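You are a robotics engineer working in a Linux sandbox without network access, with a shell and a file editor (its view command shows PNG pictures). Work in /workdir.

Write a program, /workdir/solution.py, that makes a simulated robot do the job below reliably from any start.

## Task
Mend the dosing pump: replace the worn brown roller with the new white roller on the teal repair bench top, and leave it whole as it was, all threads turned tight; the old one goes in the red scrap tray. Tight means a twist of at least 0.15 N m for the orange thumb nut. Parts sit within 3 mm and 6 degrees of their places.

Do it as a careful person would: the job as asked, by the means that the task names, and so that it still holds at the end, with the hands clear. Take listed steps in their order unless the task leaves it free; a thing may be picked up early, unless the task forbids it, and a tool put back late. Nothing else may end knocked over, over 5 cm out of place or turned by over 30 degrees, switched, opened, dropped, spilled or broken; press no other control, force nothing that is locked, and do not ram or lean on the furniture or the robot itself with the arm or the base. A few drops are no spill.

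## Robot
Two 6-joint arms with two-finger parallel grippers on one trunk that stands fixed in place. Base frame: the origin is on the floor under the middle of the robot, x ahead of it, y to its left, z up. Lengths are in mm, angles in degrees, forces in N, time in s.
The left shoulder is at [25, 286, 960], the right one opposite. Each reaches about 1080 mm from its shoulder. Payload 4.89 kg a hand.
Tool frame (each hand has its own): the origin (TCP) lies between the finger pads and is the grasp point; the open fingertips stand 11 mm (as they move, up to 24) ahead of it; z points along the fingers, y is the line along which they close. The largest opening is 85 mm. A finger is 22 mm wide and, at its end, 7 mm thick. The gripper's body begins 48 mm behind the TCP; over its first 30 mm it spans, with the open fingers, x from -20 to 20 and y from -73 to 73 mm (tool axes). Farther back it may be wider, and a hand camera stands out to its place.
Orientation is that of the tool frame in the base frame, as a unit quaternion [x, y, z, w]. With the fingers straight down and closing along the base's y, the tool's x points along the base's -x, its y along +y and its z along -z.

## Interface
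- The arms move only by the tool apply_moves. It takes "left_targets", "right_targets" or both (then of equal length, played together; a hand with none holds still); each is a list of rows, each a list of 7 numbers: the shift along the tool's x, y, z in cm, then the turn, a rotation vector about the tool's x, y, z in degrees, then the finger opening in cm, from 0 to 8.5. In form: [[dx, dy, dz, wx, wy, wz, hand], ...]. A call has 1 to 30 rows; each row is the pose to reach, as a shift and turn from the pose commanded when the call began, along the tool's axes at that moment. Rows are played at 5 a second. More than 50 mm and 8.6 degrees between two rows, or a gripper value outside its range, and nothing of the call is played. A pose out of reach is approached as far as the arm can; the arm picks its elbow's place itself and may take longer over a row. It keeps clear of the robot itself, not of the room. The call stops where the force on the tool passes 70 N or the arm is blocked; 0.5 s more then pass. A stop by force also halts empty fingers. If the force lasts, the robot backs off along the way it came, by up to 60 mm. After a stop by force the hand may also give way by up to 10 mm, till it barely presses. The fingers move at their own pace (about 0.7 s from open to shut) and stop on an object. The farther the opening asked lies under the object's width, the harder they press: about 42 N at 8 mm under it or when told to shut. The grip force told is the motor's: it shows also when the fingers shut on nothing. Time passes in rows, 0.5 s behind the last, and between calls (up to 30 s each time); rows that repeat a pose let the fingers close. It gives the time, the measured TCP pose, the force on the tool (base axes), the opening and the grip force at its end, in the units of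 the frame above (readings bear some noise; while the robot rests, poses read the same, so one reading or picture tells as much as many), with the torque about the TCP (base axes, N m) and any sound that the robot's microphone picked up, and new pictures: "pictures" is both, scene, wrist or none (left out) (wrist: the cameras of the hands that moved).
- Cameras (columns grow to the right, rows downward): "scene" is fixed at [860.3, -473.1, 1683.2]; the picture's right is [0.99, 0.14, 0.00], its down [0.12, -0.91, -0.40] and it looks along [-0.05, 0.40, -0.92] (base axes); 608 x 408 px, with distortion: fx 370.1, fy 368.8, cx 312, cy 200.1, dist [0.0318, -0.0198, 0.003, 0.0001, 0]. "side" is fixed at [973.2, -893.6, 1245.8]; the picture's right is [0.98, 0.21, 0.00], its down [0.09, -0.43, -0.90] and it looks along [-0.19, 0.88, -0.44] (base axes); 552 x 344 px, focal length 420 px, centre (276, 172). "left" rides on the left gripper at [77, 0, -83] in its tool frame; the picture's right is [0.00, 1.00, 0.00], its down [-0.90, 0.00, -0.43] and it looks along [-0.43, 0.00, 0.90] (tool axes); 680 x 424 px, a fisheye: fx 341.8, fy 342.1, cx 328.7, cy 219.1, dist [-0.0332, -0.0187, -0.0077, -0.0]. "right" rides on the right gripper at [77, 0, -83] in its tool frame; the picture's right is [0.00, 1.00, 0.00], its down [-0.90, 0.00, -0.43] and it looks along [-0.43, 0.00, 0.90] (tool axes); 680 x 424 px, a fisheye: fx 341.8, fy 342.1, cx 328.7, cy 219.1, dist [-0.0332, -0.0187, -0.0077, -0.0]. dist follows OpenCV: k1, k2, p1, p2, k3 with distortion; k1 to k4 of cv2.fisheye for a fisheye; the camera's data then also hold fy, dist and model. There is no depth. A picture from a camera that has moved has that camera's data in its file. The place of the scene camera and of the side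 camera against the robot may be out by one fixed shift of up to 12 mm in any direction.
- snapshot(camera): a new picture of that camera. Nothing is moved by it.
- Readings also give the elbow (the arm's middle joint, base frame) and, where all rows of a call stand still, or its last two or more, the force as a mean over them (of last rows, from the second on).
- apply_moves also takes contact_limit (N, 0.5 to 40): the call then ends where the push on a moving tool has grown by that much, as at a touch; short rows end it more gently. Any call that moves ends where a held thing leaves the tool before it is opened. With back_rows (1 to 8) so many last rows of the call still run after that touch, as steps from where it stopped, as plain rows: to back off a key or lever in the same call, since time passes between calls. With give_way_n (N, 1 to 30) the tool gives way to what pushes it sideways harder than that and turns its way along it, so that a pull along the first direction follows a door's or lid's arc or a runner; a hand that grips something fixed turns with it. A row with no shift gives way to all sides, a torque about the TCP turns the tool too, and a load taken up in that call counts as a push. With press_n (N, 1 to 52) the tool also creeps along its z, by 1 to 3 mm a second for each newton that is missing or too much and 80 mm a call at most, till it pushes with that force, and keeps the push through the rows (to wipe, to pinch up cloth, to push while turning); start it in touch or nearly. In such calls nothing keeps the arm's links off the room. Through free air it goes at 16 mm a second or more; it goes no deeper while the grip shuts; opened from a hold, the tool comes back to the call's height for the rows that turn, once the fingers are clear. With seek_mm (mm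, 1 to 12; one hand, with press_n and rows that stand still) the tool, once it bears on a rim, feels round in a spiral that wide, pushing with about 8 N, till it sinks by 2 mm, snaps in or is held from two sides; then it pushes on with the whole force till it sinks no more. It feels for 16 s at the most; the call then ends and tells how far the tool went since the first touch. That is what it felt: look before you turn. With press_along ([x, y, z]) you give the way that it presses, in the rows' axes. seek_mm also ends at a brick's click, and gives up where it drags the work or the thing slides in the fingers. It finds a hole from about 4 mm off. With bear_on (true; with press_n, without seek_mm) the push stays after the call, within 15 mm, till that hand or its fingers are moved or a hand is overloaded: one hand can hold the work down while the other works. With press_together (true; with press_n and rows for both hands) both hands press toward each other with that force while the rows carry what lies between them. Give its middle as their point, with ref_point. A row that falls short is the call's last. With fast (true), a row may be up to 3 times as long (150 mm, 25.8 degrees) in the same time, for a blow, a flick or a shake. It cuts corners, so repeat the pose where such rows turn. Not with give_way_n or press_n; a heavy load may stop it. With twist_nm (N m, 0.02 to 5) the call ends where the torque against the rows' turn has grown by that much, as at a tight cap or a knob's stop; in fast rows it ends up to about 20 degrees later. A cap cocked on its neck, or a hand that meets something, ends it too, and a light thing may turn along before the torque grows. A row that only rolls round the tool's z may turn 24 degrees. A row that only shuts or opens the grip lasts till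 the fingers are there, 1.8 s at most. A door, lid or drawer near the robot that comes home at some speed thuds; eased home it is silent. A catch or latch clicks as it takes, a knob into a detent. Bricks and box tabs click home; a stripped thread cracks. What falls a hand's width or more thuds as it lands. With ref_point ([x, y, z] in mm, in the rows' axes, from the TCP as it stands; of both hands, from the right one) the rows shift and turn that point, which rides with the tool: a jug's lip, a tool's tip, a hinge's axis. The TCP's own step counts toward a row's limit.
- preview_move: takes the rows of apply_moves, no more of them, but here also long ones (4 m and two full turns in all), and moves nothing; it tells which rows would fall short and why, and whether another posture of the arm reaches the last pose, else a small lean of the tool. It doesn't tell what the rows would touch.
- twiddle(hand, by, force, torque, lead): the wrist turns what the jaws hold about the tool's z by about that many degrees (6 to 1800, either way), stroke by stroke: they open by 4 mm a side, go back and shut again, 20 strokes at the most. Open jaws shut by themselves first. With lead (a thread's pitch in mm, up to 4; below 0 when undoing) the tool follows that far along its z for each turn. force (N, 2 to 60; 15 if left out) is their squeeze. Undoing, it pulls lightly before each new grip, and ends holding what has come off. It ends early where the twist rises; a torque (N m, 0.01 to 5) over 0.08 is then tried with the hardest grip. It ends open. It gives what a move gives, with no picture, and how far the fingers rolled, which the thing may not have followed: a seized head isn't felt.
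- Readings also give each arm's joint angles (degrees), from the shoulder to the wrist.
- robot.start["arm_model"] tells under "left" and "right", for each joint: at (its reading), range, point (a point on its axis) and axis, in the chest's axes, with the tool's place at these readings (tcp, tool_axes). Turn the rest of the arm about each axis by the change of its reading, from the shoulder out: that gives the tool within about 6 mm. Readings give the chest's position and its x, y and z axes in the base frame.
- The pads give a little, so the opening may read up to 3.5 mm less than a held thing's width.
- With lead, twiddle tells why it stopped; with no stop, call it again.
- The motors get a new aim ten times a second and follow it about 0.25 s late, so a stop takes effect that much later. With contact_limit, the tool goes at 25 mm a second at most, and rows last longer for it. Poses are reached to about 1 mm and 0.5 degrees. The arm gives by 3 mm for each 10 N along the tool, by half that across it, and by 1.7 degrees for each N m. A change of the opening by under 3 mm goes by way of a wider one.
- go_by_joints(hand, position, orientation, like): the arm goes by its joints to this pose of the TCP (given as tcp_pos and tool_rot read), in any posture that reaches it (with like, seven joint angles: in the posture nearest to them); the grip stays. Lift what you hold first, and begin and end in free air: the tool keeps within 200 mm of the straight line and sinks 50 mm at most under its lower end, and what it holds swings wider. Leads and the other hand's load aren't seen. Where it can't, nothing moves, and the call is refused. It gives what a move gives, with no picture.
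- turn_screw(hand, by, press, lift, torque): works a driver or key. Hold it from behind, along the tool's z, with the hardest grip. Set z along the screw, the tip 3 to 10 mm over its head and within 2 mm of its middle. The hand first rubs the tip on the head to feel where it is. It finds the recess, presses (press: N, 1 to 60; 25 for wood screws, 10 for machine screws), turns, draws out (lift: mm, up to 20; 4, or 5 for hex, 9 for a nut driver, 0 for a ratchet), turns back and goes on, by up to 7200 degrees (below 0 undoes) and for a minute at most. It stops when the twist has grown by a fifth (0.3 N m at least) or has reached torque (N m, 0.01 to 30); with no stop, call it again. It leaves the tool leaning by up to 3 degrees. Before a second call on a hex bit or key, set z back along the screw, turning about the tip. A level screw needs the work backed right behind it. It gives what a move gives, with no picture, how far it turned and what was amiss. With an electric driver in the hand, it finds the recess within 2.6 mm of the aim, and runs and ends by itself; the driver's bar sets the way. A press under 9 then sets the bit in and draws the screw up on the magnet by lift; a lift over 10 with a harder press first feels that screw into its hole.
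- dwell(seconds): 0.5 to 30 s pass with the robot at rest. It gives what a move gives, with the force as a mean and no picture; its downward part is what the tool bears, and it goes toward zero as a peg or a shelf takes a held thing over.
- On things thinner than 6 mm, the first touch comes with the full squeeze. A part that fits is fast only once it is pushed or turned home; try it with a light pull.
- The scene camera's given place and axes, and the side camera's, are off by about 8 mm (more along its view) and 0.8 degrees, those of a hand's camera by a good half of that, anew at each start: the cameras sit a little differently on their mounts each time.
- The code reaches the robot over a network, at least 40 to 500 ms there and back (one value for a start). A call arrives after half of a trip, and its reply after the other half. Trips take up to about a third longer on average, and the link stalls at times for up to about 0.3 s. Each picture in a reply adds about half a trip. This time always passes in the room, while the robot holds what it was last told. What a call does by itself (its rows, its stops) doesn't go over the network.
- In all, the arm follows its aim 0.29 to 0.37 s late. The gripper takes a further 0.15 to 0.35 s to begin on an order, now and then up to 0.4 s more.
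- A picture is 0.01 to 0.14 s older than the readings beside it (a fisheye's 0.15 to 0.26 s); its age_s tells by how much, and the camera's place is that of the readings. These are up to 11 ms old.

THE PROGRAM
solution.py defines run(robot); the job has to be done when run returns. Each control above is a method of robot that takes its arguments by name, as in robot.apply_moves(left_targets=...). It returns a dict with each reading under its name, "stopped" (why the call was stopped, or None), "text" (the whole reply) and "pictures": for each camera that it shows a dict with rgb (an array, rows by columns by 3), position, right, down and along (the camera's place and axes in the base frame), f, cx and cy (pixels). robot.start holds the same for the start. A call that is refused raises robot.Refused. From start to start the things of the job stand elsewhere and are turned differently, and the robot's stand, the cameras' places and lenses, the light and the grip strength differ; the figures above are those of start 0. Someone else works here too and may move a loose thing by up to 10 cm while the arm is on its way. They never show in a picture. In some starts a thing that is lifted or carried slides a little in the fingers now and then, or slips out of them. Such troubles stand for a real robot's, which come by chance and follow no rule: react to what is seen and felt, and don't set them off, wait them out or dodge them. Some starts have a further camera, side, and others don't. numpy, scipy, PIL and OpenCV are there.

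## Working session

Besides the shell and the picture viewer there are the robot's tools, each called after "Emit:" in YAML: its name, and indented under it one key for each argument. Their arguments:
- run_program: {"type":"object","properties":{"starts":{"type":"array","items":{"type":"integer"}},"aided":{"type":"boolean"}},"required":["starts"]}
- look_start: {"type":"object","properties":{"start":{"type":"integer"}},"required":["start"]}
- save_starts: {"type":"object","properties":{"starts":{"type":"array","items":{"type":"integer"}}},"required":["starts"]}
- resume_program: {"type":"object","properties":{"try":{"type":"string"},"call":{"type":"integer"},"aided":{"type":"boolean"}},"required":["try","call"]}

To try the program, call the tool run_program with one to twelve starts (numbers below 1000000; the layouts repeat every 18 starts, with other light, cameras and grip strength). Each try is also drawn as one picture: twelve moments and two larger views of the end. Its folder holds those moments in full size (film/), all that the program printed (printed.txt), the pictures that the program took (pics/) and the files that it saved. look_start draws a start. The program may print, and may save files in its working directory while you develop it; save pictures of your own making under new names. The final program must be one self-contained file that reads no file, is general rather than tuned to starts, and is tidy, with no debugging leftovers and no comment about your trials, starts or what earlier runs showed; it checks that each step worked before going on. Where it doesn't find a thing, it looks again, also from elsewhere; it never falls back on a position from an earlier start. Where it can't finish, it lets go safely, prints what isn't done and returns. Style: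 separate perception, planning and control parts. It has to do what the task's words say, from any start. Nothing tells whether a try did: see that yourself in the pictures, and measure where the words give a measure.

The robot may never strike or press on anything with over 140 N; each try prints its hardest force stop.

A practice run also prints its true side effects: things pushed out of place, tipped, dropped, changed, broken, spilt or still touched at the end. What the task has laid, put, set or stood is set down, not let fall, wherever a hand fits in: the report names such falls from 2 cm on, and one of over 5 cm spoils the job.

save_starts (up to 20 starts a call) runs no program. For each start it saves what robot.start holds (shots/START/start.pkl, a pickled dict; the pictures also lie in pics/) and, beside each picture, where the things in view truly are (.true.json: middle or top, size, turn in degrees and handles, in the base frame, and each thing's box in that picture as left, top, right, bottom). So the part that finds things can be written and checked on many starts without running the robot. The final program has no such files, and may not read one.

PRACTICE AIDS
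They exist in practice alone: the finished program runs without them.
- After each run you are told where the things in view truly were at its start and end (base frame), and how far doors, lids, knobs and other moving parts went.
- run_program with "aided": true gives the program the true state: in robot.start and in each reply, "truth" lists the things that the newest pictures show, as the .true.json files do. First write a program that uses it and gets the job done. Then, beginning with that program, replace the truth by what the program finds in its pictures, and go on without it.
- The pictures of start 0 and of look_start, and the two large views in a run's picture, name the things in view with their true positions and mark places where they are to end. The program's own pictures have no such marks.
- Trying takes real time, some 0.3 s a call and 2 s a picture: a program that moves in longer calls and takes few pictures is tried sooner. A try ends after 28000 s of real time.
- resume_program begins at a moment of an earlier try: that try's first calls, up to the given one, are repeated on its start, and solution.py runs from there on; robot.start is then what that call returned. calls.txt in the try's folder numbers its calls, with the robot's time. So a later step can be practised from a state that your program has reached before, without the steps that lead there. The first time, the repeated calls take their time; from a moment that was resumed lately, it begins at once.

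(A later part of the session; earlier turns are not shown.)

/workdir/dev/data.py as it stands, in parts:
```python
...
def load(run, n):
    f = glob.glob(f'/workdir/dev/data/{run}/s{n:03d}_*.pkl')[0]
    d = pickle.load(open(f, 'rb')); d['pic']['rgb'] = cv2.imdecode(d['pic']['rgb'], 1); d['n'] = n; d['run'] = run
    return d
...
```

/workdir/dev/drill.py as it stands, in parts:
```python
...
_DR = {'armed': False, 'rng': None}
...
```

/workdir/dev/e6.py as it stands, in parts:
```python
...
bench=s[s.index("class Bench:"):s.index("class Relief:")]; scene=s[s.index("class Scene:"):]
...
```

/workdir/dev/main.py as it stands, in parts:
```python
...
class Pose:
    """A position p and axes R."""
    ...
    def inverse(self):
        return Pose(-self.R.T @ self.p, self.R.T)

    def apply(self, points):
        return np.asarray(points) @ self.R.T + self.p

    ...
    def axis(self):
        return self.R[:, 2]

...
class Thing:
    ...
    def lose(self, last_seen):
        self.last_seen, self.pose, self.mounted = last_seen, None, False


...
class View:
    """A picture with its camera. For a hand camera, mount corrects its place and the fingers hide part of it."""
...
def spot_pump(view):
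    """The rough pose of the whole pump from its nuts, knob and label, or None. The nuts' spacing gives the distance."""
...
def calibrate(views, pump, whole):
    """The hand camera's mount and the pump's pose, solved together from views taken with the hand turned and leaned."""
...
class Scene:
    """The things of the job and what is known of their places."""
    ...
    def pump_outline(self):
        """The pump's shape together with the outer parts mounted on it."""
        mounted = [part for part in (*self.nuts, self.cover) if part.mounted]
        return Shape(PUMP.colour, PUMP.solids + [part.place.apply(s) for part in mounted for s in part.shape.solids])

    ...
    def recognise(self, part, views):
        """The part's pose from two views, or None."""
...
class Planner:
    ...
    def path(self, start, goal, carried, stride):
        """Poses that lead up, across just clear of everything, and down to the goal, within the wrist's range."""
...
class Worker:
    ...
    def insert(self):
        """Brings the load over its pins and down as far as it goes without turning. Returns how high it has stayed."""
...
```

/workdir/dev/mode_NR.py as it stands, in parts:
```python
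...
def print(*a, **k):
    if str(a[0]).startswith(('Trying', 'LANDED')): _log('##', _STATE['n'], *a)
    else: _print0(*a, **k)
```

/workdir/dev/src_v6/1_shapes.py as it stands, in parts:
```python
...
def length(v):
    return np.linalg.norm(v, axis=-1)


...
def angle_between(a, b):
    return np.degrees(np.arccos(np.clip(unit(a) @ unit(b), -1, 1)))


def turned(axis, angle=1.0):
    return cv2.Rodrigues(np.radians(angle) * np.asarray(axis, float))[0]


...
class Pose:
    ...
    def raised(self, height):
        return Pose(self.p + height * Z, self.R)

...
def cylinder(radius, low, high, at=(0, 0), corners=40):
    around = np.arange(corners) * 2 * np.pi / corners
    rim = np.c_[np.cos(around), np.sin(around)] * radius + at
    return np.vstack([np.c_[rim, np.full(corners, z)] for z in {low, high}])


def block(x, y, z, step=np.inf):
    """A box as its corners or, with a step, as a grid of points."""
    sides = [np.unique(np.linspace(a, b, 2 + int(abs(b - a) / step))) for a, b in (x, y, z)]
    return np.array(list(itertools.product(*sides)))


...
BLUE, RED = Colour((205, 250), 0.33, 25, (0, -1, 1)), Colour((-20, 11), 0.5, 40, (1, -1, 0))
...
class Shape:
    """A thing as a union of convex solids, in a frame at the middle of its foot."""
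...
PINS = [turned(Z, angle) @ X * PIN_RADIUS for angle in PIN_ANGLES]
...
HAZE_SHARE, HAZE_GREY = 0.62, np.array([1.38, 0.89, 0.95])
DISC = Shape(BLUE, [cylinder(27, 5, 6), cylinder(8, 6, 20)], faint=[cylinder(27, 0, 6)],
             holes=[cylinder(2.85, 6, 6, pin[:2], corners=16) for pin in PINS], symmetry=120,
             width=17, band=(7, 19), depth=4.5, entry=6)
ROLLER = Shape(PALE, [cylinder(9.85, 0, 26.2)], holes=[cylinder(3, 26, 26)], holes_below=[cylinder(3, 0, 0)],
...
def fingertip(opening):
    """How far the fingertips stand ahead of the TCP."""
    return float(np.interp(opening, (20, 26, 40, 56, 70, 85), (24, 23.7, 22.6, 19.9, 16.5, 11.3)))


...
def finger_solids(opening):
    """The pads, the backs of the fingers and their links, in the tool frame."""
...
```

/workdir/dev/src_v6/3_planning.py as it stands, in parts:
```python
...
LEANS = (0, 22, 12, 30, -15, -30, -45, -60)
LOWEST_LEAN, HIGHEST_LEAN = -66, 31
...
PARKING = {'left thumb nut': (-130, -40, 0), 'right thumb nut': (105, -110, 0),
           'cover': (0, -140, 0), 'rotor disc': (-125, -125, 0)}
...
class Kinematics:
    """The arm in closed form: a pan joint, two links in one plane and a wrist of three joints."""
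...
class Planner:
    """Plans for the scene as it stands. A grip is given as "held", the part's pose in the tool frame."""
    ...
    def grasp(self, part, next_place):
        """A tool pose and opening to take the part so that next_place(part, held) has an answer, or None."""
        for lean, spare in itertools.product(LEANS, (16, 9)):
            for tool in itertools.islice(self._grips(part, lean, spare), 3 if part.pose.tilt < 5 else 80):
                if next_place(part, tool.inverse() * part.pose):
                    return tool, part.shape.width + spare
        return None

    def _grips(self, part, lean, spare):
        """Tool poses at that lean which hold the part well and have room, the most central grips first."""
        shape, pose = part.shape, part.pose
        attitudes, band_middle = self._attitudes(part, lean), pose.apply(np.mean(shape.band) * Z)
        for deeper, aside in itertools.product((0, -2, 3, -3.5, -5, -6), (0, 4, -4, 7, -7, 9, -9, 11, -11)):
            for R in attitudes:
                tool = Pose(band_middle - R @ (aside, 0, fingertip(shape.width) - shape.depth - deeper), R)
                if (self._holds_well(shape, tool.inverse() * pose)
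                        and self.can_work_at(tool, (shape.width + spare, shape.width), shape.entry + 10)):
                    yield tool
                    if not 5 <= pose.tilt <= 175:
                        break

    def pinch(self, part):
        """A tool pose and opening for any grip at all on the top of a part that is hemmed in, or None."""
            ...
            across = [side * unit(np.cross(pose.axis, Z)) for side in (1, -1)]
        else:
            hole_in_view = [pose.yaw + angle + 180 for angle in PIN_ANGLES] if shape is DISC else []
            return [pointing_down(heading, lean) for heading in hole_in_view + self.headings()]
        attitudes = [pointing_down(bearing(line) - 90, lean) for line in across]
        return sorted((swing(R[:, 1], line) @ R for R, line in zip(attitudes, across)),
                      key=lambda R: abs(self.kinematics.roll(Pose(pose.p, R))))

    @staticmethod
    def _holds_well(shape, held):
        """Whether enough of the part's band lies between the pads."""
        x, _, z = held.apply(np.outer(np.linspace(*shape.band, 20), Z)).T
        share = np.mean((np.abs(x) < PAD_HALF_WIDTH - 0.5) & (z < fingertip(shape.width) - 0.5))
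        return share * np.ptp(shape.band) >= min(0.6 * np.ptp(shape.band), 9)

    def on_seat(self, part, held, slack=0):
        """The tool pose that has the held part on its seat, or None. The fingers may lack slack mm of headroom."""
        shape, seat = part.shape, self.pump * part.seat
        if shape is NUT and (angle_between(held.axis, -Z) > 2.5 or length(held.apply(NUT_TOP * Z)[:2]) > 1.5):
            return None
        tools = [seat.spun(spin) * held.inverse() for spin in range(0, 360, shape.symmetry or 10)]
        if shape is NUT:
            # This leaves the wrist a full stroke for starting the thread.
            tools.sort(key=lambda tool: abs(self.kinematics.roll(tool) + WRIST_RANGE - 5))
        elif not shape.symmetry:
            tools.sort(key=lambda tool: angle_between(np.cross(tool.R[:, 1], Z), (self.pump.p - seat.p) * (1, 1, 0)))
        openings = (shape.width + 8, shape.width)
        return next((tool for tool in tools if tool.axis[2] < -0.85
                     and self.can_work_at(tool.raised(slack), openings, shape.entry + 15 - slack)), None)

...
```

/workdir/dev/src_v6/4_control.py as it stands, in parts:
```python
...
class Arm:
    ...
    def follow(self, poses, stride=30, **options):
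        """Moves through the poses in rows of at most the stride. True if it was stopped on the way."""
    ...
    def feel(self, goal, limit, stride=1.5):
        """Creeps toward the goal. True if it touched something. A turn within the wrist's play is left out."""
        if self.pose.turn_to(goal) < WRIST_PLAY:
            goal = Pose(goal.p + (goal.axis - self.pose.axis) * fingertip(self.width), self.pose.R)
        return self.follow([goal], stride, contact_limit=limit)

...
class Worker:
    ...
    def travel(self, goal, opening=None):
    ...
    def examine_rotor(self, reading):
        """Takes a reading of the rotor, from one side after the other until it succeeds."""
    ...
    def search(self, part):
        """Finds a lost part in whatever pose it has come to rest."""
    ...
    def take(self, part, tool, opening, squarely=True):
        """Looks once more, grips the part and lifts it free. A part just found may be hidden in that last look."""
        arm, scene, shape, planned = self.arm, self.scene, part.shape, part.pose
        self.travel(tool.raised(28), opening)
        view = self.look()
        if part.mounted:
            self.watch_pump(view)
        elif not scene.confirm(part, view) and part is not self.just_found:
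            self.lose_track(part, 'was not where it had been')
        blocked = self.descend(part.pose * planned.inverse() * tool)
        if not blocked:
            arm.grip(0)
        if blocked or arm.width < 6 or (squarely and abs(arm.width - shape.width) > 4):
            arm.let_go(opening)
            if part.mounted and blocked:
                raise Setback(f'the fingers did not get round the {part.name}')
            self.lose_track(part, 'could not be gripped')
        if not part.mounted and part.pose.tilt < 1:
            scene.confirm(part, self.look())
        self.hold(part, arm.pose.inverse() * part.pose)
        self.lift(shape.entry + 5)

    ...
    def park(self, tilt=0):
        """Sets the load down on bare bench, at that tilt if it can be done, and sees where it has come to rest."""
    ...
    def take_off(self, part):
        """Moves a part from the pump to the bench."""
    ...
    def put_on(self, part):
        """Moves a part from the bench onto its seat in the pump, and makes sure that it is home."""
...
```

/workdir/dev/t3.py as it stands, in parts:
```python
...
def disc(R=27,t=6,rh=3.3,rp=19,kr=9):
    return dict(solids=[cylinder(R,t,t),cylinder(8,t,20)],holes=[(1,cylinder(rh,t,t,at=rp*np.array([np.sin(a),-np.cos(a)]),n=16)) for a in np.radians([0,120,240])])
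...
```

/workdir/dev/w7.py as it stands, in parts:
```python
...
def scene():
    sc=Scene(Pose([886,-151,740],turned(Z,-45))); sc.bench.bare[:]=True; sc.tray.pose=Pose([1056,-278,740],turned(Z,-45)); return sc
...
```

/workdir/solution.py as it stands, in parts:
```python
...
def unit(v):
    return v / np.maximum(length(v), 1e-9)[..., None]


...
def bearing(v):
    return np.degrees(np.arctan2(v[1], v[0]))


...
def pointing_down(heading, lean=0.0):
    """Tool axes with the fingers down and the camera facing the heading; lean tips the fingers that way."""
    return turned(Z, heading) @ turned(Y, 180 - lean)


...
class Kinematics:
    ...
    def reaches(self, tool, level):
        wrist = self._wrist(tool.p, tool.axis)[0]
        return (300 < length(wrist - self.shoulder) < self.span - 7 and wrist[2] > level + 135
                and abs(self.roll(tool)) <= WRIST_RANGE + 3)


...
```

View /workdir/dev/m1.png

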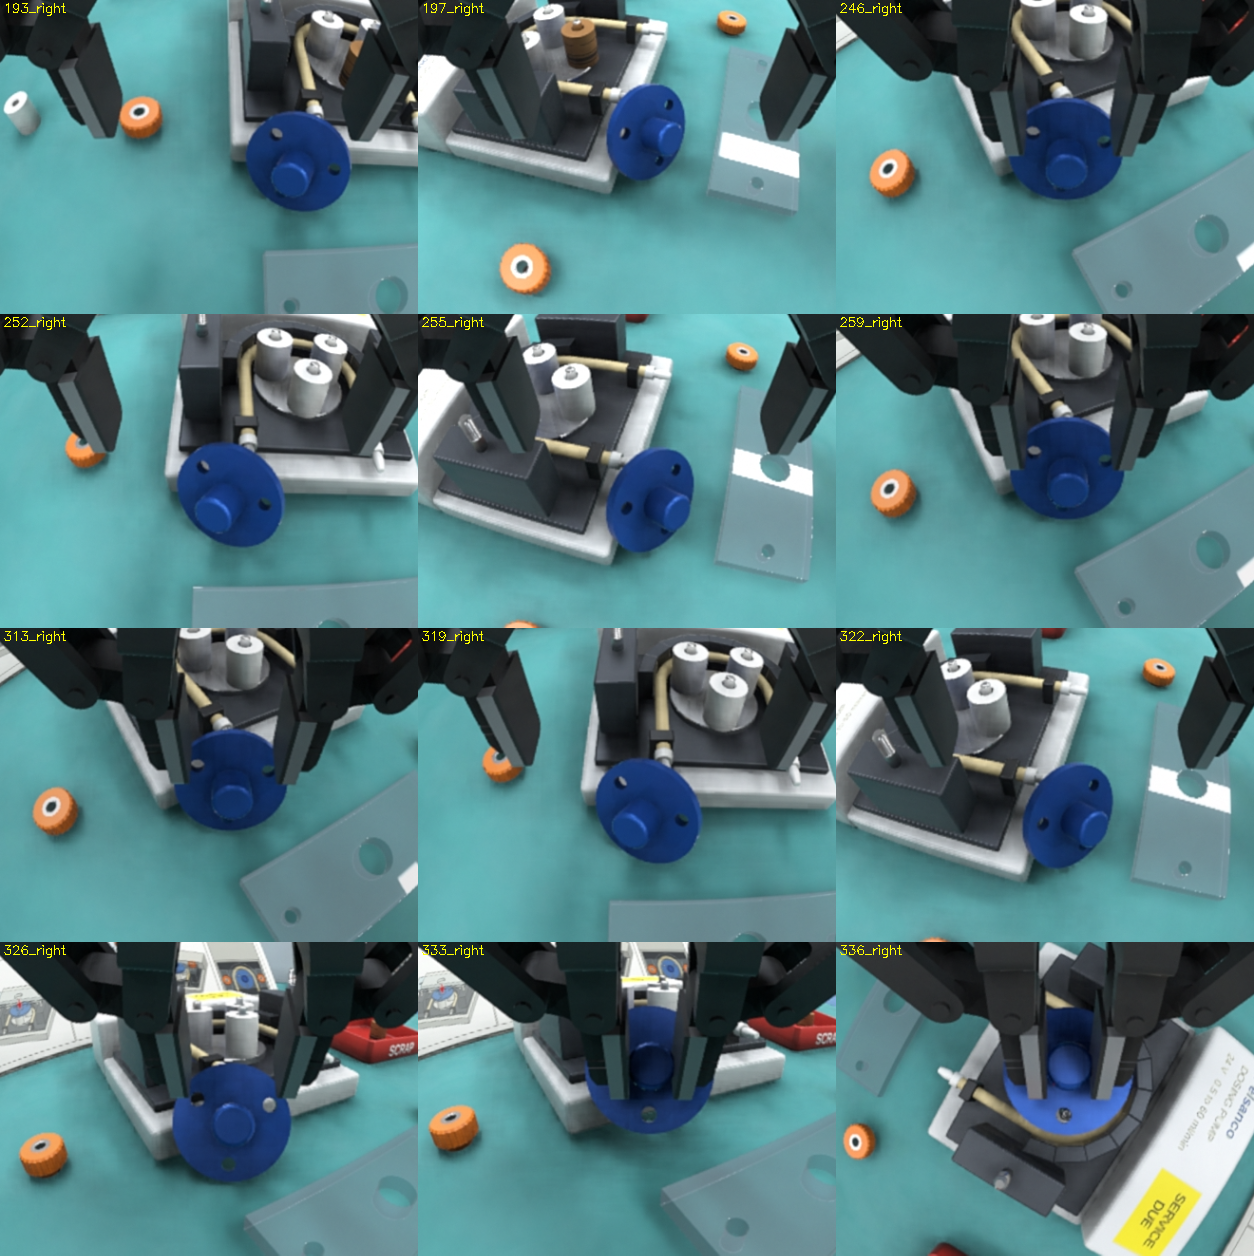

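```bash
cd /workdir/dev; sed -n '/def recognise/,/def measure_rotor/p' main.py | head -90; cat > /tmp/s4.py <<'E'
import sys, glob, json, cv2, pickle, numpy as np; sys.path.insert(0,'/workdir/dev')
from main import *
def pic(run,name):
    j=json.load(open(f'/workdir/runs/{run}/pics/{name}.json')); j['rgb']=cv2.imread(f'/workdir/runs/{run}/pics/{name}.png')[...,::-1]; return j
run='030_start4014'
names=sorted(f.split('/')[-1][:-4] for f in glob.glob(f'/workdir/runs/{run}/pics/*right.png'))[1:]
views=[View(pic(run,n)) for n in names[:8]]
near=spot_pump(views[0]); sc=Scene(near)
mount,pump,mis=calibrate(views[:7],near,sc.pump_outline()); print(mount.round(2),pump.p.round(1),round(pump.yaw,1),mis)
sc=Scene(pump); sc.bench.bare[:]=True
for p in (*sc.nuts,sc.cover,sc.disc): p.lose(p.pose)
poses=[]
for a,b in ((193,197),(252,255),(266,269),(279,282),(293,296),(306,309),(319,322)):
    vs=[View(pic(run,f'{n:03d}_right'),mount) for n in (a,b)]
    sc.disc.last_seen=Pose(pump.apply((-45,-75,30)),pump.R)
    pose=sc.recognise(sc.disc,vs); poses.append((pose.p,pose.R))
    l=pump.inverse()*pose; print(a,l.p.round(1),l.axis.round(2),round(pose.tilt,1))
pickle.dump((pump.p,pump.R,poses),open('/workdir/dev/d4014.pkl','wb'))
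E
python3 /tmp/s4.py; ls shots ../shots 2>/dev/null | head -5; ls mode_*; cat drill.py | head -70
```

```text
    def recognise(self, part, views):
        """The part's pose from two views, or None."""
        pairs = itertools.product(*(self.sightings(part, view) for view in views))
        crossings = sorted((crossing(views, pair) for pair in pairs), key=lambda found: found[1])
        for middle, miss in [found for found in crossings if self.plausible(found[0])][:4]:
            if miss < 3 + part.shape.radius / 4:
                pose = any_pose(part.shape, middle, views)
                if np.mean([match(part.shape, pose, view) for view in views]) > FAIR_MATCH:
                    return self._at_rest(part.shape, pose, views)
        return cover_on_pump(self.pump.pose, views) if part is self.cover else None

    def _at_rest(self, shape, pose, views):
        """A part that seems to stand or lie flat does so exactly, and one that seems to be on the bench is on it."""
        on_bench = abs(pose.apply(shape.points)[:, 2].min() - self.bench.level) < 4
        excess = wrapped(pose.tilt, 90)
        if abs(excess) > (10 if on_bench else 4):
            return pose
        R = turned(unit(np.cross(pose.axis, Z)), excess) @ pose.R
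        pose = Pose(pose.apply(shape.middle) - R @ shape.middle, R)
        if on_bench:
            pose = pose.raised(self.bench.level - pose.apply(shape.points)[:, 2].min())
        return fit(shape, pose, views)


# ======================================================================================================================
# Planning: what the arm reaches, and grips, places and paths that keep the hand clear
# ======================================================================================================================

LEANS = (0, 22, 12, 30, -15, -30, -45, -60)
LOWEST_LEAN, HIGHEST_LEAN = -66, 31
WRIST_RANGE = 168
CARRY_HEIGHT, TRAVEL_MARGIN = 36, 12
DRAG_OPENING = 40
# Where each part waits if there is room, in the pump's frame.
PARKING = {'left thumb nut': (-130, -40, 0), 'right thumb nut': (105, -110, 0),
           'cover': (0, -140, 0), 'rotor disc': (-125, -125, 0)}
SPARE_PARKING = (-140, 20, 0)
# Views for calibration: heading against the way out from the shoulder, lean, and shift outward and to the left.
CALIBRATION_VIEWS = ((0, 22, 0, 0), (0, 0, -45, 0), (90, 0, 0, 30), (90, -30, -15, 0),
                     (-90, -30, -15, 0), (-90, 0, 0, -30), (-160, 0, -40, 0))


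class Kinematics:
    """The arm in closed form: a pan joint, two links in one plane and a wrist of three joints."""

    def __init__(self, start, side):
        chest = Pose(start['chest position'], np.array(start['chest axes']).T)
        model = start['arm_model'][side]
        point, axis, tcp = chest.apply(model['point']), np.array(model['axis']) @ chest.R.T, chest.apply(model['tcp'])
        self.shoulder = point[0]
        self.span = sum(length(np.cross(point[b] - point[a], axis[1])) for a, b in ((1, 3), (3, 4)))
        self.offset = (point[5] - point[0]) @ axis[1]
        self.wrist_link, self.hand_link = (abs((tcp - point[5]) @ axis[joint]) for joint in (5, 6))

    def outward(self, point):
        return bearing(point - self.shoulder)

    def _wrist(self, p, fingers):
        """The first wrist joint in the arm's plane, and the way from it to the tool's axis."""
        centre = p - self.hand_link * fingers
        pan = self.outward(centre) - np.degrees(np.arcsin(self.offset / max(length((centre - self.shoulder)[:2]), 200)))
        normal = turned(Z, pan) @ Y
        link = unit(np.cross(fingers, normal))
        return centre - self.offset * normal - self.wrist_link * link, link

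    def roll(self, tool):
        """The angle of the last joint."""
        return bearing(self._wrist(tool.p, tool.axis)[1] @ tool.R * (-1, 1, 1))

    def with_roll(self, p, fingers, roll):
        link = self._wrist(p, fingers)[1]
        return Pose(p, np.array([-link, np.cross(link, fingers), fingers]).T @ turned(Z, roll))

    def reaches(self, tool, level):
        wrist = self._wrist(tool.p, tool.axis)[0]
        return (300 < length(wrist - self.shoulder) < self.span - 7 and wrist[2] > level + 135
                and abs(self.roll(tool)) <= WRIST_RANGE + 3)


class Relief:
    """The height of whatever stands on the bench, millimetre by millimetre, without the part that is to be taken."""

    def __init__(self, scene, without=None):
        bench = scene.bench
        self.level, self.corner = bench.level, bench.corner
        things = [thing for thing in (scene.pump, scene.tray, *scene.parts) if thing.pose]
        for thing in things:
            bench.account_for(thing)
        solids = scene.solids([thing for thing in things if thing is not without])
        solids += [scene.pump.pose.spun(scene.disc.seat.yaw).apply(pin) for pin in PIN_SOLIDS]
[ 4.05  1.52  4.21  0.09  0.53 -0.42] [ 885.8 -150.9  739.9] -45.0 0.26511293958444604
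193 [-40.1 -70.5  23. ] [-0.41 -0.79  0.46] 62.8
252 [-40.7 -71.3  23. ] [-0.42 -0.79  0.45] 63.5
266 [-39.6 -71.1  22.5] [-0.42 -0.79  0.44] 63.6
279 [-39.5 -71.2  23.2] [-0.44 -0.78  0.45] 63.3
293 [-39.7 -71.4  22.9] [-0.43 -0.78  0.45] 63.4
306 [-39.5 -71.2  22.8] [-0.44 -0.77  0.47] 62.2
319 [-39.5 -71.7  22.6] [-0.44 -0.76  0.48] 61.4
../shots:
0
1
10
1000
mode_CD.py
mode_COVER.py
mode_DISC.py
mode_NR.py
mode_ROLLER.py
mode_WHITE.py

# ---- drop drill (development only) ----
_DR = {'armed': False, 'rng': None}
_play = Arm._play
def _play2(self, steps, **options):
    w = _STATE['worker']
    if _DR['rng'] is None: _DR['rng'] = np.random.default_rng(int(abs(sum(self.robot.start['right_tcp_pos'])) * 10 + float(self.robot.start['pictures']['scene']['rgb'].mean()) * 1000))
    rng, load = _DR['rng'], getattr(w, 'load', None)
    if load and _DR['armed'] and self.side == 'right' and not options and len(steps) > 2:
        cands = []
        for k, (a, b) in enumerate(zip([Pose(), *steps], steps)):
            for s in (0.25, 0.5, 0.75, 1):
                p = (self.pose * a.toward(b, s) * w.held).p
                if w.scene.over_pump(p, 25 if load.shape is COVER else 0) and length((p - w.scene.seat_of(load).p)[:2]) > 3: cands.append((k, a.toward(b, s)))
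        if cands:
            k, last = cands[rng.integers(len(cands))]; _DR['armed'] = False
            if load.shape is COVER:
                ys = _DR.setdefault('ys', [])
                if not ys: ys += list(rng.permutation([-7, -16, -27, -38, -48, -58, -70]))
                y = ys.pop(); k, last = min(cands, key=lambda c: abs(w.scene.pump.pose.inverse().apply((self.pose * c[1] * w.held).p)[1] - y))
            _play(self, [*steps[:k], last])
            self.opening = self.width + 6; _play(self, [Pose()]); self.opening = 0; _play(self, [Pose()])
            _log(f'INJECTED drop of {load.name} at', _r(w.scene.pump.pose.inverse().apply((self.pose * w.held).p)), 'width', self.width)
            _DR['report'] = load
            return True
    return _play(self, steps, **options)
Arm._play = _play2
_compare0 = _compare
def _compare():
    t, w, part = _STATE['truth'], _STATE['worker'], _DR.get('report')
    if t and part:
        name = next(v for k, v in _NAMES.items() if part.name.endswith(k))
        for x in t:
            if x['name'] == name:
                q = w.scene.pump.pose.inverse().apply(x['centre'])
                if name == 'white roller' and min(length((q - r.seat.p)[:2]) for r in w.scene.rollers if r is not w.scene.worn_roller) < 3 and x['tilt'] < 3: continue
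                if name == 'orange thumb nut' and any(n is not part and n.pose and length(n.middle - x['centre']) < 8 for n in w.scene.nuts): continue
                print('LANDED', name, _r(q, 0), 'tilt', x['tilt'], 'yaw', round(wrapped(x['yaw'] - w.scene.pump.pose.yaw))); _DR['report'] = None
    _compare0()
def _drill(get, cycles):
    def step(w):
        part = get(w)
        for _ in range(cycles):
            _DR['armed'] = True; w.take_off(part)
            _DR['armed'] = True; w.put_on(part)
            if _time.time() - _T0 > _BUDGET: break
    return step
_T0, _BUDGET = _time.time(), 2700
_COVER = STEPS[:3] + (('drill', _drill(lambda w: w.scene.cover, 6)),)
_DISC = STEPS[:4] + (('rotor', lambda w: w.examine_rotor(w.scene.measure_rotor)), ('drill', _drill(lambda w: w.scene.disc, 6)))
_ROLLER = STEPS[:5] + (('rotor', lambda w: w.examine_rotor(w.scene.identify_worn_roller)), ('drill', _drill(lambda w: w.scene.worn_roller, 6)))
_WHITE = STEPS[:6] + (('first', lambda w: (_DR.update(armed=True), w.put_on(w.scene.new_roller))), ('drill', _drill(lambda w: w.scene.new_roller, 6)))
```

```bash
cd /workdir/dev; cat > /tmp/s5.py <<'E'
import sys, pickle, importlib, time, numpy as np; sys.path.insert(0,'/workdir/dev')
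M=importlib.import_module(sys.argv[1]); globals().update({k:v for k,v in vars(M).items() if not k.startswith('__')})
pp,pR,poses=pickle.load(open('/workdir/dev/d4014.pkl','rb')); pump=Pose(pp,pR)
kin=Kinematics(pickle.load(open('/workdir/shots/0/start.pkl','rb')),'right')
def plan(pose,verbose=True):
    sc=Scene(pump); sc.bench.bare[:]=True
    for p in (*sc.nuts,sc.cover): p.mounted=False; p.pose=pump*Pose(PARKING[p.name])
    d=sc.disc; d.mounted=False; d.pose=pose
    pl=Planner(kin,sc,d); how='seat'
    g=pl.grasp(d,partial(Planner.on_seat,pl))
    if not g:
        for tilt in (0,20,90,100):
            if 15<pose.tilt-tilt<HIGHEST_LEAN-LOWEST_LEAN:
                g=pl.grasp(d,partial(pl.on_bench,tilt=tilt)); how=f'right->{tilt}'
                if g: break
    if not g:
        g=pl.pinch(d); how='pinch'
    if not g: return 'none'
    tool,op=g; pad=block((-11,11),(op/2,op/2),(fingertip(op)-38,fingertip(op)),step=1)
    h=0
    for h in np.arange(60,-0.1,-0.5):
        q=pose.inverse().apply(tool.raised(h).apply(pad))
        if ((length(q[:,:2])<27)&(q[:,2]<6)&(q[:,2]>0)).any(): break
    held=tool.inverse()*pose
    return f'{how:10s} lean {angle_between(tool.axis,-Z):.0f} rel {angle_between(held.axis,-Z):.0f} band mid in tool {held.apply(13*Z).round(1)} opening {op:.0f}; meets plate {h} mm early'
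if __name__=='__main__':
    for p,R in poses: 
        t=time.time(); print(round(Pose(p,R).tilt,1),plan(Pose(p,R)),round(time.time()-t,1))
    for tilt in (0,10,20,35,50,70,80,90,100,145,180):
        for az in (-90,20)[:2 if 0<tilt<180 else 1]:
            R=pump.R@turned(Z,az)@turned(Y,tilt); pose=Pose(pump.apply((-125,-125,0)),R); pose=pose.raised(pump.p[2]-pose.apply(DISC.points)[:,2].min())
            t=time.time(); print('bench',tilt,az,plan(pose),round(time.time()-t,1))
E
python3 /tmp/s5.py main_v6
```

```text
62.8 right->0   lean 0 rel 63 band mid in tool [-0.   0.  19.5] opening 33; meets plate 9.5 mm early 1.4
63.5 right->0   lean 0 rel 64 band mid in tool [-0.   0.  19.5] opening 33; meets plate 10.0 mm early 1.3
63.6 right->0   lean 0 rel 64 band mid in tool [-0.   0.  19.5] opening 33; meets plate 10.0 mm early 0.8
63.3 right->0   lean 0 rel 63 band mid in tool [ 0.  -0.  19.5] opening 33; meets plate 9.5 mm early 0.9
63.4 right->0   lean 0 rel 63 band mid in tool [ 0.  -0.  19.5] opening 33; meets plate 9.5 mm early 1.2
62.2 right->0   lean 0 rel 62 band mid in tool [ 0.  -0.  19.5] opening 33; meets plate 9.0 mm early 1.0
61.4 seat       lean 30 rel 31 band mid in tool [-4.   0.  19.5] opening 33; meets plate 0.0 mm early 0.5
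bench 0 -90 seat       lean 0 rel 0 band mid in tool [-0.   0.  19.5] opening 33; meets plate 0.0 mm early 0.2
bench 10 -90 seat       lean 0 rel 10 band mid in tool [-0.   0.  19.5] opening 33; meets plate 0.0 mm early 0.3
bench 10 20 seat       lean 0 rel 10 band mid in tool [ 0.  -0.  19.5] opening 33; meets plate 0.0 mm early 0.3
bench 20 -90 seat       lean 0 rel 20 band mid in tool [-0.   0.  19.5] opening 33; meets plate 0.0 mm early 0.2
bench 20 20 seat       lean 0 rel 20 band mid in tool [-0.  -0.  19.5] opening 33; meets plate 0.0 mm early 0.2
bench 35 -90 seat       lean 22 rel 13 band mid in tool [-0.   0.  19.5] opening 33; meets plate 0.0 mm early 0.3
bench 35 20 seat       lean 22 rel 13 band mid in tool [ 0.  -0.  19.5] opening 33; meets plate 0.0 mm early 0.3
bench 50 -90 seat       lean 22 rel 28 band mid in tool [-0.   0.  19.5] opening 33; meets plate 2.0 mm early 0.3
bench 50 20 seat       lean 22 rel 28 band mid in tool [ 0.  -0.  19.5] opening 33; meets plate 2.0 mm early 0.3
bench 70 -90 seat       lean 45 rel 25 band mid in tool [-0.   0.  19.5] opening 33; meets plate 2.5 mm early 1.1
bench 70 20 seat       lean 45 rel 25 band mid in tool [ 0.  -0.  19.5] opening 33; meets plate 2.5 mm early 1.1
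bench 80 -90 right->0   lean 22 rel 58 band mid in tool [ 0.   0.  19.5] opening 33; meets plate 19.0 mm early 1.8
bench 80 20 right->0   lean 22 rel 58 band mid in tool [ 0.  -0.  19.5] opening 33; meets plate 19.0 mm early 1.7
bench 90 -90 right->0   lean 30 rel 60 band mid in tool [-0.   0.  19.5] opening 33; meets plate 21.0 mm early 1.9
bench 90 20 right->0   lean 30 rel 60 band mid in tool [-0.   0.  19.5] opening 33; meets plate 21.0 mm early 1.9
bench 100 -90 right->20  lean 22 rel 78 band mid in tool [-0.   0.  19.5] opening 33; meets plate 24.5 mm early 1.5
bench 100 20 right->20  lean 22 rel 78 band mid in tool [ 0.  -0.  19.5] opening 33; meets plate 24.5 mm early 2.0
bench 145 -90 right->90  lean 0 rel 145 band mid in tool [-0.   0.  19.5] opening 33; meets plate 26.5 mm early 1.6
bench 145 20 right->90  lean 0 rel 145 band mid in tool [-0.  -0.  19.5] opening 33; meets plate 26.5 mm early 1.5
bench 180 -90 right->90  lean 30 rel 150 band mid in tool [ 7.   0.  19.5] opening 33; meets plate 18.0 mm early 12.0
```

```bash
cd /workdir/dev; python3 - <<'E'
p='src/3_planning.py'; s=open(p).read()
def sub(a,b):
    global s
    assert s.count(a)==1,a
    s=s.replace(a,b)
sub('''        for lean, spare in itertools.product(LEANS, (16, 9)):
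            for tool in itertools.islice(''','''        steep_disc = part.shape is DISC and part.pose.tilt > 45
        for lean, spare in itertools.product(sorted(LEANS, reverse=True) if steep_disc else LEANS, (16, 9)):
            for tool in itertools.islice(''')
sub('''                if (self._holds_well(shape, tool.inverse() * pose)
''','''                if (self._holds_well(shape, tool.inverse() * pose) and (shape is not DISC or self._spares(pose, tool))
''')
sub('''    def on_seat(self, part, held, slack=0):''','''    @staticmethod
    def _clears_plate(disc, tool):
        """Whether the pads can come straight down round the disc's knob without meeting its plate."""
        pad = finger_solids(DISC.width)[0]
        way = disc.inverse().apply(np.vstack([tool.raised(height).apply(pad) for height in (0, 10, 20, 30)]))
        return not ((length(way[:, :2]) < DISC_RADIUS + 2) & (way[:, 2] < DISC_THICKNESS - 0.5)).any()

    def on_seat(self, part, held, slack=0):''')
sub('''                if (self._holds_well(shape, tool.inverse() * pose) and (shape is not DISC or self._spares(pose, tool))
''','''                if (self._holds_well(shape, tool.inverse() * pose)
                        and (shape is not DISC or self._clears_plate(pose, tool))
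''')
open(p,'w').write(s)
p='src/1_shapes.py'; s=open(p).read()
sub('''DISC = Shape(BLUE, [cylinder(27, 5, 6), cylinder(8, 6, 20)], faint=[cylinder(27, 0, 6)],
             holes=[cylinder(2.85, 6, 6, pin[:2], corners=16) for pin in PINS], symmetry=120,
             width=17, band=(7, 19), depth=4.5, entry=6)''','''PLATE_RADIUS, PLATE_TOP = 27, 6
DISC = Shape(BLUE, [cylinder(PLATE_RADIUS, PLATE_TOP - 1, PLATE_TOP), cylinder(8, PLATE_TOP, 20)],
             holes=[cylinder(2.85, PLATE_TOP, PLATE_TOP, pin[:2], corners=16) for pin in PINS],
             faint=[cylinder(PLATE_RADIUS, 0, PLATE_TOP)], symmetry=120, width=17, band=(7, 19), depth=4.5, entry=6)''')
open(p,'w').write(s)
p='src/3_planning.py'; s=open(p).read()
s=s.replace('DISC_RADIUS','PLATE_RADIUS').replace('DISC_THICKNESS','PLATE_TOP')
open(p,'w').write(s)
E
./b.sh; awk 'length>120' main.py; grep -n "\b27\b" main.py; python3 /tmp/s5.py main
```

```text
197:PLATE_RADIUS, PLATE_TOP = 27, 6
208:TUBE_ENDS = [*both_sides(block((27.5, 35), (-68, 0), (0, 49))), *both_sides(block((26, 37), (-50, -41), (0, 51)))]
1219:        for first in range(0, len(rows), 27):
1220:            batch = rows[first:first + 27]
62.8 right->0   lean 30 rel 33 band mid in tool [-7.   0.  19.5] opening 33; meets plate 0.0 mm early 0.8
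63.5 right->0   lean 30 rel 34 band mid in tool [-7.   0.  19.5] opening 33; meets plate 0.0 mm early 0.8
63.6 right->0   lean 30 rel 34 band mid in tool [-7.   0.  19.5] opening 33; meets plate 0.0 mm early 1.1
63.3 right->0   lean 30 rel 33 band mid in tool [-7.  -0.  19.5] opening 33; meets plate 0.0 mm early 1.1
63.4 right->0   lean 30 rel 33 band mid in tool [-7.  -0.  19.5] opening 33; meets plate 0.0 mm early 0.9
62.2 right->0   lean 30 rel 32 band mid in tool [-7.   0.  19.5] opening 33; meets plate 0.0 mm early 0.7
61.4 seat       lean 30 rel 31 band mid in tool [-4.   0.  19.5] opening 33; meets plate 0.0 mm early 0.2
bench 0 -90 seat       lean 0 rel 0 band mid in tool [-0.   0.  19.5] opening 33; meets plate 0.0 mm early 0.2
bench 10 -90 seat       lean 0 rel 10 band mid in tool [-0.   0.  19.5] opening 33; meets plate 0.0 mm early 0.3
bench 10 20 seat       lean 0 rel 10 band mid in tool [ 0.  -0.  19.5] opening 33; meets plate 0.0 mm early 0.3
bench 20 -90 seat       lean 0 rel 20 band mid in tool [ 4.   0.  19.5] opening 33; meets plate 0.0 mm early 0.2
bench 20 20 seat       lean 0 rel 20 band mid in tool [ 4.  -0.  19.5] opening 33; meets plate 0.0 mm early 0.2
bench 35 -90 seat       lean 22 rel 13 band mid in tool [-0.   0.  19.5] opening 33; meets plate 0.0 mm early 0.3
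bench 35 20 seat       lean 22 rel 13 band mid in tool [ 0.  -0.  19.5] opening 33; meets plate 0.0 mm early 0.3
bench 50 -90 seat       lean 30 rel 20 band mid in tool [-4.   0.  19.5] opening 33; meets plate 0.0 mm early 0.2
bench 50 20 seat       lean 30 rel 20 band mid in tool [-4.  -0.  19.5] opening 33; meets plate 0.0 mm early 0.3
bench 70 -90 seat       lean 45 rel 25 band mid in tool [ 4.   0.  19.5] opening 33; meets plate 0.0 mm early 0.8
bench 70 20 seat       lean 45 rel 25 band mid in tool [ 4.   0.  19.5] opening 33; meets plate 0.0 mm early 0.7
bench 80 -90 right->0   lean 30 rel 50 band mid in tool [-7.   0.  19.5] opening 33; meets plate 0.0 mm early 1.0
bench 80 20 right->0   lean 30 rel 50 band mid in tool [-7.  -0.  19.5] opening 33; meets plate 0.0 mm early 0.8
bench 90 -90 right->0   lean 30 rel 60 band mid in tool [-7.   0.  19.5] opening 33; meets plate 0.0 mm early 0.8
bench 90 20 right->0   lean 30 rel 60 band mid in tool [-7.  -0.  19.5] opening 33; meets plate 0.0 mm early 0.9
bench 100 -90 right->20  lean 30 rel 70 band mid in tool [-9.   0.  21.5] opening 33; meets plate 0.0 mm early 0.6
bench 100 20 right->20  lean 30 rel 70 band mid in tool [-9.  -0.  21.5] opening 33; meets plate 0.0 mm early 0.6
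bench 145 -90 pinch      lean 0 rel 145 band mid in tool [-0.   8.7 38.1] opening 28; meets plate 0.0 mm early 1.3
bench 145 20 pinch      lean 0 rel 145 band mid in tool [ 1.1  7.6 38.1] opening 30; meets plate 0.0 mm early 1.3
bench 180 -90 pinch      lean 0 rel 180 band mid in tool [ 0.  -0.  21.2] opening 63; meets plate 0.0 mm early 16.2
```

```bash
cd /workdir/dev; cat mode_DISC.py; python3 - <<'E'
p='src/4_control.py'; s=open(p).read()
a='if blocked or arm.width < 6 or'; assert s.count(a)==1
open(p,'w').write(s.replace(a,'if blocked or arm.width < 2 or'))
E
cat > mode_DISC2.py <<'E'

def _tip_over(w, d):
    way = unit(d.pose.axis * (1, 1, 0)); top = d.pose.apply(3 * Z) + (20 + fingertip(20)) * Z
    for heading in (bearing(way), bearing(way) + 180):
        a, b = (Pose(top + s * way, pointing_down(heading)) for s in (-25, 8))
        if all(w.kinematics.reaches(t, w.scene.bench.level) for t in (a, b)): break
    w.travel(a.raised(30), 4); w.arm.feel(a, 4, 4); w.arm.feel(b, 5, 2); w.arm.follow([w.arm.pose.raised(40)])
    d.lose(d.pose); _DR['report'] = d; w.search(d)
def _disc2(w):
    d = w.scene.disc
    order = [('drop', 'edge', 'over', 'drop', 'drop', 'drop'), ('edge', 'drop', 'drop', 'over', 'drop', 'drop')][int(abs(w.robot.start['right_tcp_pos'][0]) * 10) % 2]
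    for kind in order:
        _DR['armed'] = kind == 'drop'; w.take_off(d)
        print('--', kind, 'disc at tilt', round(d.pose.tilt))
        if kind != 'drop':
            planner = w.planner(without=d)
            w.take(d, *planner.grasp(d, partial(planner.on_bench, tilt=90))); _DR['report'] = d; w.park(90)
            if kind == 'over' and 70 < d.pose.tilt < 110: _tip_over(w, d)
            print('   placed at tilt', round(d.pose.tilt))
        w.put_on(d)
        if _time.time() - _T0 > _BUDGET: break
STEPS = STEPS[:4] + (('rotor', lambda w: w.examine_rotor(w.scene.measure_rotor)), ('drill', _disc2))
E
sed -e "s/\[:2\]) > 3: cands/[:2]) > 50: cands/" drill.py > drill2.py; diff drill.py drill2.py | cut -c1-200; ./mk.sh drill2.py mode_DISC2.py; python3 -m py_compile ../solution.py
```

```text
STEPS = _DISC
14c14
<                 if w.scene.over_pump(p, 25 if load.shape is COVER else 0) and length((p - w.scene.seat_of(load).p)[:2]) > 3: cands.append((k, a.toward(b, s)))
---
>                 if w.scene.over_pump(p, 25 if load.shape is COVER else 0) and length((p - w.scene.seat_of(load).p)[:2]) > 50: cands.append((k, a.toward(b, s)))
```

Emit:
run_program:
  starts: [4014,5001,5002,5003]
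  aided: true

```text
start 4014: the program ran to its end; ended at 394 s after 163 calls; force stops 0; side effects: none; picture: runs/031_start4014/film.png
truly, at the start (base frame, mm): white roller middle [714.0, -9.0, 753.0], turned -55.0 degrees; white roller middle [904.0, -156.0, 786.0], turned -45.0 degrees; white roller middle [881.0, -132.0, 786.0], turned -45.0 degrees; blue rotor disc middle [886.0, -151.0, 809.0], turned -45.0 degrees; clear pump cover middle [886.0, -151.0, 810.0], turned -45.0 degrees; orange thumb nut middle [846.0, -111.0, 822.0], turned -45.0 degrees; orange thumb nut middle [926.0, -190.0, 822.0], turned -45.0 degrees; worn brown roller middle [873.0, -164.0, 786.0], turned -45.0 degrees; scrap top [1056.0, -278.0, 744.0], turned -45.0 degrees
truly, at the end (base frame, mm): white roller middle [714.0, -9.0, 753.0], turned -55.0 degrees; white roller middle [904.0, -156.0, 786.0], turned -45.0 degrees; white roller middle [881.0, -133.0, 786.0], turned -45.0 degrees; blue rotor disc middle [720.0, -151.0, 750.0], turned -53.0 degrees; clear pump cover middle [794.0, -258.0, 744.0], turned -45.0 degrees; orange thumb nut middle [773.0, -95.0, 747.0], turned -20.0 degrees; orange thumb nut middle [889.0, -310.0, 747.0], turned 17.0 degrees; worn brown roller middle [873.0, -164.0, 786.0], turned -45.0 degrees; scrap top [1056.0, -278.0, 744.0], turned -45.0 degrees; dosing pump middle [903.0, -134.0, 783.0], turned -45.0 degrees
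cal [4.15, 1.67, 4.23, 0.12, 0.48, -0.37] [885.85, -150.83, 739.86] -45.07 0.3
-- edge disc at tilt 0
Stopped, because the rotor disc slipped out of the fingers. Not done: drill.
calls 163 pics 22 sim 393.5 wall 1091 cpu 34

start 5001: the program ran to its end; ended at 850 s after 360 calls; force stops 0; side effects: none; picture: runs/031_start5001/film.png
truly, at the start (base frame, mm): white roller middle [805.0, -26.0, 753.0], turned -133.0 degrees; white roller middle [904.0, -226.0, 786.0], turned -45.0 degrees; white roller middle [881.0, -203.0, 786.0], turned -45.0 degrees; blue rotor disc middle [886.0, -221.0, 809.0], turned -45.0 degrees; clear pump cover middle [886.0, -221.0, 810.0], turned -45.0 degrees; orange thumb nut middle [846.0, -182.0, 822.0], turned -45.0 degrees; orange thumb nut middle [926.0, -261.0, 822.0], turned -45.0 degrees; worn brown roller middle [873.0, -235.0, 786.0], turned -45.0 degrees; scrap top [960.0, -351.0, 744.0], turned 48.0 degrees; leaflet middle [991.0, 80.0, 873.0], turned -30.0 degrees
truly, at the end (base frame, mm): white roller middle [805.0, -26.0, 753.0], turned -133.0 degrees; white roller middle [904.0, -226.0, 786.0], turned -45.0 degrees; white roller middle [881.0, -203.0, 786.0], turned -45.0 degrees; blue rotor disc middle [710.0, -235.0, 750.0], turned 168.0 degrees; clear pump cover middle [779.0, -313.0, 744.0], turned -45.0 degrees; orange thumb nut middle [774.0, -166.0, 747.0], turned -14.0 degrees; orange thumb nut middle [845.0, -396.0, 747.0], turned 22.0 degrees; worn brown roller middle [873.0, -235.0, 786.0], turned -45.0 degrees; scrap top [960.0, -351.0, 744.0], turned 48.0 degrees; dosing pump middle [903.0, -205.0, 783.0], turned -45.0 degrees; red scrap tray middle [960.0,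 -351.0, 753.0], turned 48.0 degrees
cal [1.56, -3.12, -6.65, 0.03, 0.51, 0.05] [886.39, -221.45, 739.69] -44.97 0.26
-- edge disc at tilt 0
LANDED blue rotor disc [-115.0, -134.0, 10.0] tilt 180 yaw -147
   placed at tilt 0
Trying again: the rotor disc could not be gripped.
Trying again: the rotor disc could not be gripped.
Trying again: the rotor disc could not be gripped.
Trying again: the rotor disc could not be gripped.
Trying again: the rotor disc could not be gripped.
Trying again: the rotor disc could not be gripped.
Trying again: the rotor disc could not be gripped.
Trying again: the rotor disc could not be gripped.
Trying again: the rotor disc could not be gripped.
Trying again: the rotor disc could not be gripped.
Trying again: the rotor disc could not be gripped.
Stopped, because the rotor disc could not be gripped. Not done: drill.
calls 360 pics 58 sim 850.1 wall 1674 cpu 134

start 5002: the program ran to its end; ended at 472 s after 186 calls; force stops 0; side effects: none; picture: runs/031_start5002/film.png
truly, at the start (base frame, mm): white roller middle [625.0, -28.0, 753.0], turned 55.0 degrees; white roller middle [869.0, -191.0, 786.0], turned -45.0 degrees; blue rotor disc middle [851.0, -186.0, 809.0], turned -45.0 degrees; clear pump cover middle [851.0, -186.0, 810.0], turned -45.0 degrees; orange thumb nut middle [811.0, -147.0, 822.0], turned -45.0 degrees; orange thumb nut middle [890.0, -226.0, 822.0], turned -45.0 degrees; worn brown roller middle [837.0, -200.0, 786.0], turned -45.0 degrees; scrap top [1020.0, -313.0, 744.0], turned -45.0 degrees; dosing pump middle [867.0, -170.0, 783.0], turned -45.0 degrees
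truly, at the end (base frame, mm): white roller middle [625.0, -28.0, 753.0], turned 55.0 degrees; white roller middle [869.0, -191.0, 786.0], turned -45.0 degrees; white roller middle [846.0, -168.0, 786.0], turned -45.0 degrees; blue rotor disc middle [671.0, -213.0, 750.0], turned 146.0 degrees; clear pump cover middle [760.0, -293.0, 744.0], turned -45.0 degrees; orange thumb nut middle [739.0, -130.0, 747.0], turned -20.0 degrees; orange thumb nut middle [854.0, -346.0, 747.0], turned 20.0 degrees; worn brown roller middle [837.0, -200.0, 786.0], turned -45.0 degrees; scrap top [1020.0, -313.0, 744.0], turned -45.0 degrees; dosing pump middle [867.0, -170.0, 783.0], turned -45.0 degrees
cal [-2.7, 9.28, 2.05, -0.09, 0.35, 0.11] [851.16, -185.93, 739.23] -45.01 0.28
Trying again: the cover slipped out of the fingers.
-- edge disc at tilt 0
Stopped, because the rotor disc slipped out of the fingers. Not done: drill.
calls 186 pics 27 sim 471.3 wall 1206 cpu 53

start 5003: the program ran to its end; ended at 864 s after 358 calls; force stops 0; side effects: none; picture: runs/031_start5003/film.png
truly, at the start (base frame, mm): white roller middle [831.0, 34.0, 753.0], turned -142.0 degrees; white roller middle [904.0, -156.0, 786.0], turned -45.0 degrees; blue rotor disc middle [886.0, -151.0, 809.0], turned -45.0 degrees; clear pump cover middle [886.0, -151.0, 810.0], turned -45.0 degrees; orange thumb nut middle [846.0, -111.0, 822.0], turned -45.0 degrees; orange thumb nut middle [926.0, -190.0, 822.0], turned -45.0 degrees; worn brown roller middle [873.0, -164.0, 786.0], turned -45.0 degrees; scrap top [1056.0, -278.0, 744.0], turned -45.0 degrees
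truly, at the end (base frame, mm): white roller middle [831.0, 34.0, 753.0], turned -142.0 degrees; white roller middle [904.0, -156.0, 786.0], turned -45.0 degrees; white roller middle [881.0, -132.0, 786.0], turned -45.0 degrees; blue rotor disc middle [648.0, -28.0, 750.0], turned 44.0 degrees; clear pump cover middle [794.0, -257.0, 744.0], turned -45.0 degrees; orange thumb nut middle [774.0, -94.0, 747.0], turned -19.0 degrees; orange thumb nut middle [890.0, -311.0, 747.0], turned 6.0 degrees; worn brown roller middle [873.0, -164.0, 786.0], turned -45.0 degrees; scrap top [1056.0, -278.0, 744.0], turned -45.0 degrees; dosing pump middle [903.0, -134.0, 783.0], turned -45.0 degrees
cal [0.86, 2.85, -3.34, -0.01, -0.22, 0.24] [886.07, -150.82, 740.05] -45.06 0.28
-- edge disc at tilt 0
LANDED blue rotor disc [-255.0, -82.0, 10.0] tilt 180 yaw 89
   placed at tilt 0
Trying again: the rotor disc could not be gripped.
Trying again: the rotor disc could not be gripped.
Trying again: the rotor disc could not be gripped.
Trying again: the rotor disc could not be gripped.
Trying again: the rotor disc could not be gripped.
Trying again: the rotor disc could not be gripped.
Trying again: the rotor disc could not be gripped.
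Trying again: the rotor disc could not be gripped.
Trying again: the rotor disc could not be gripped.
Trying again: the rotor disc could not be gripped.
Trying again: the rotor disc could not be gripped.
Stopped, because the rotor disc could not be gripped. Not done: drill.
calls 358 pics 58 sim 863.5 wall 1738 cpu 128
```

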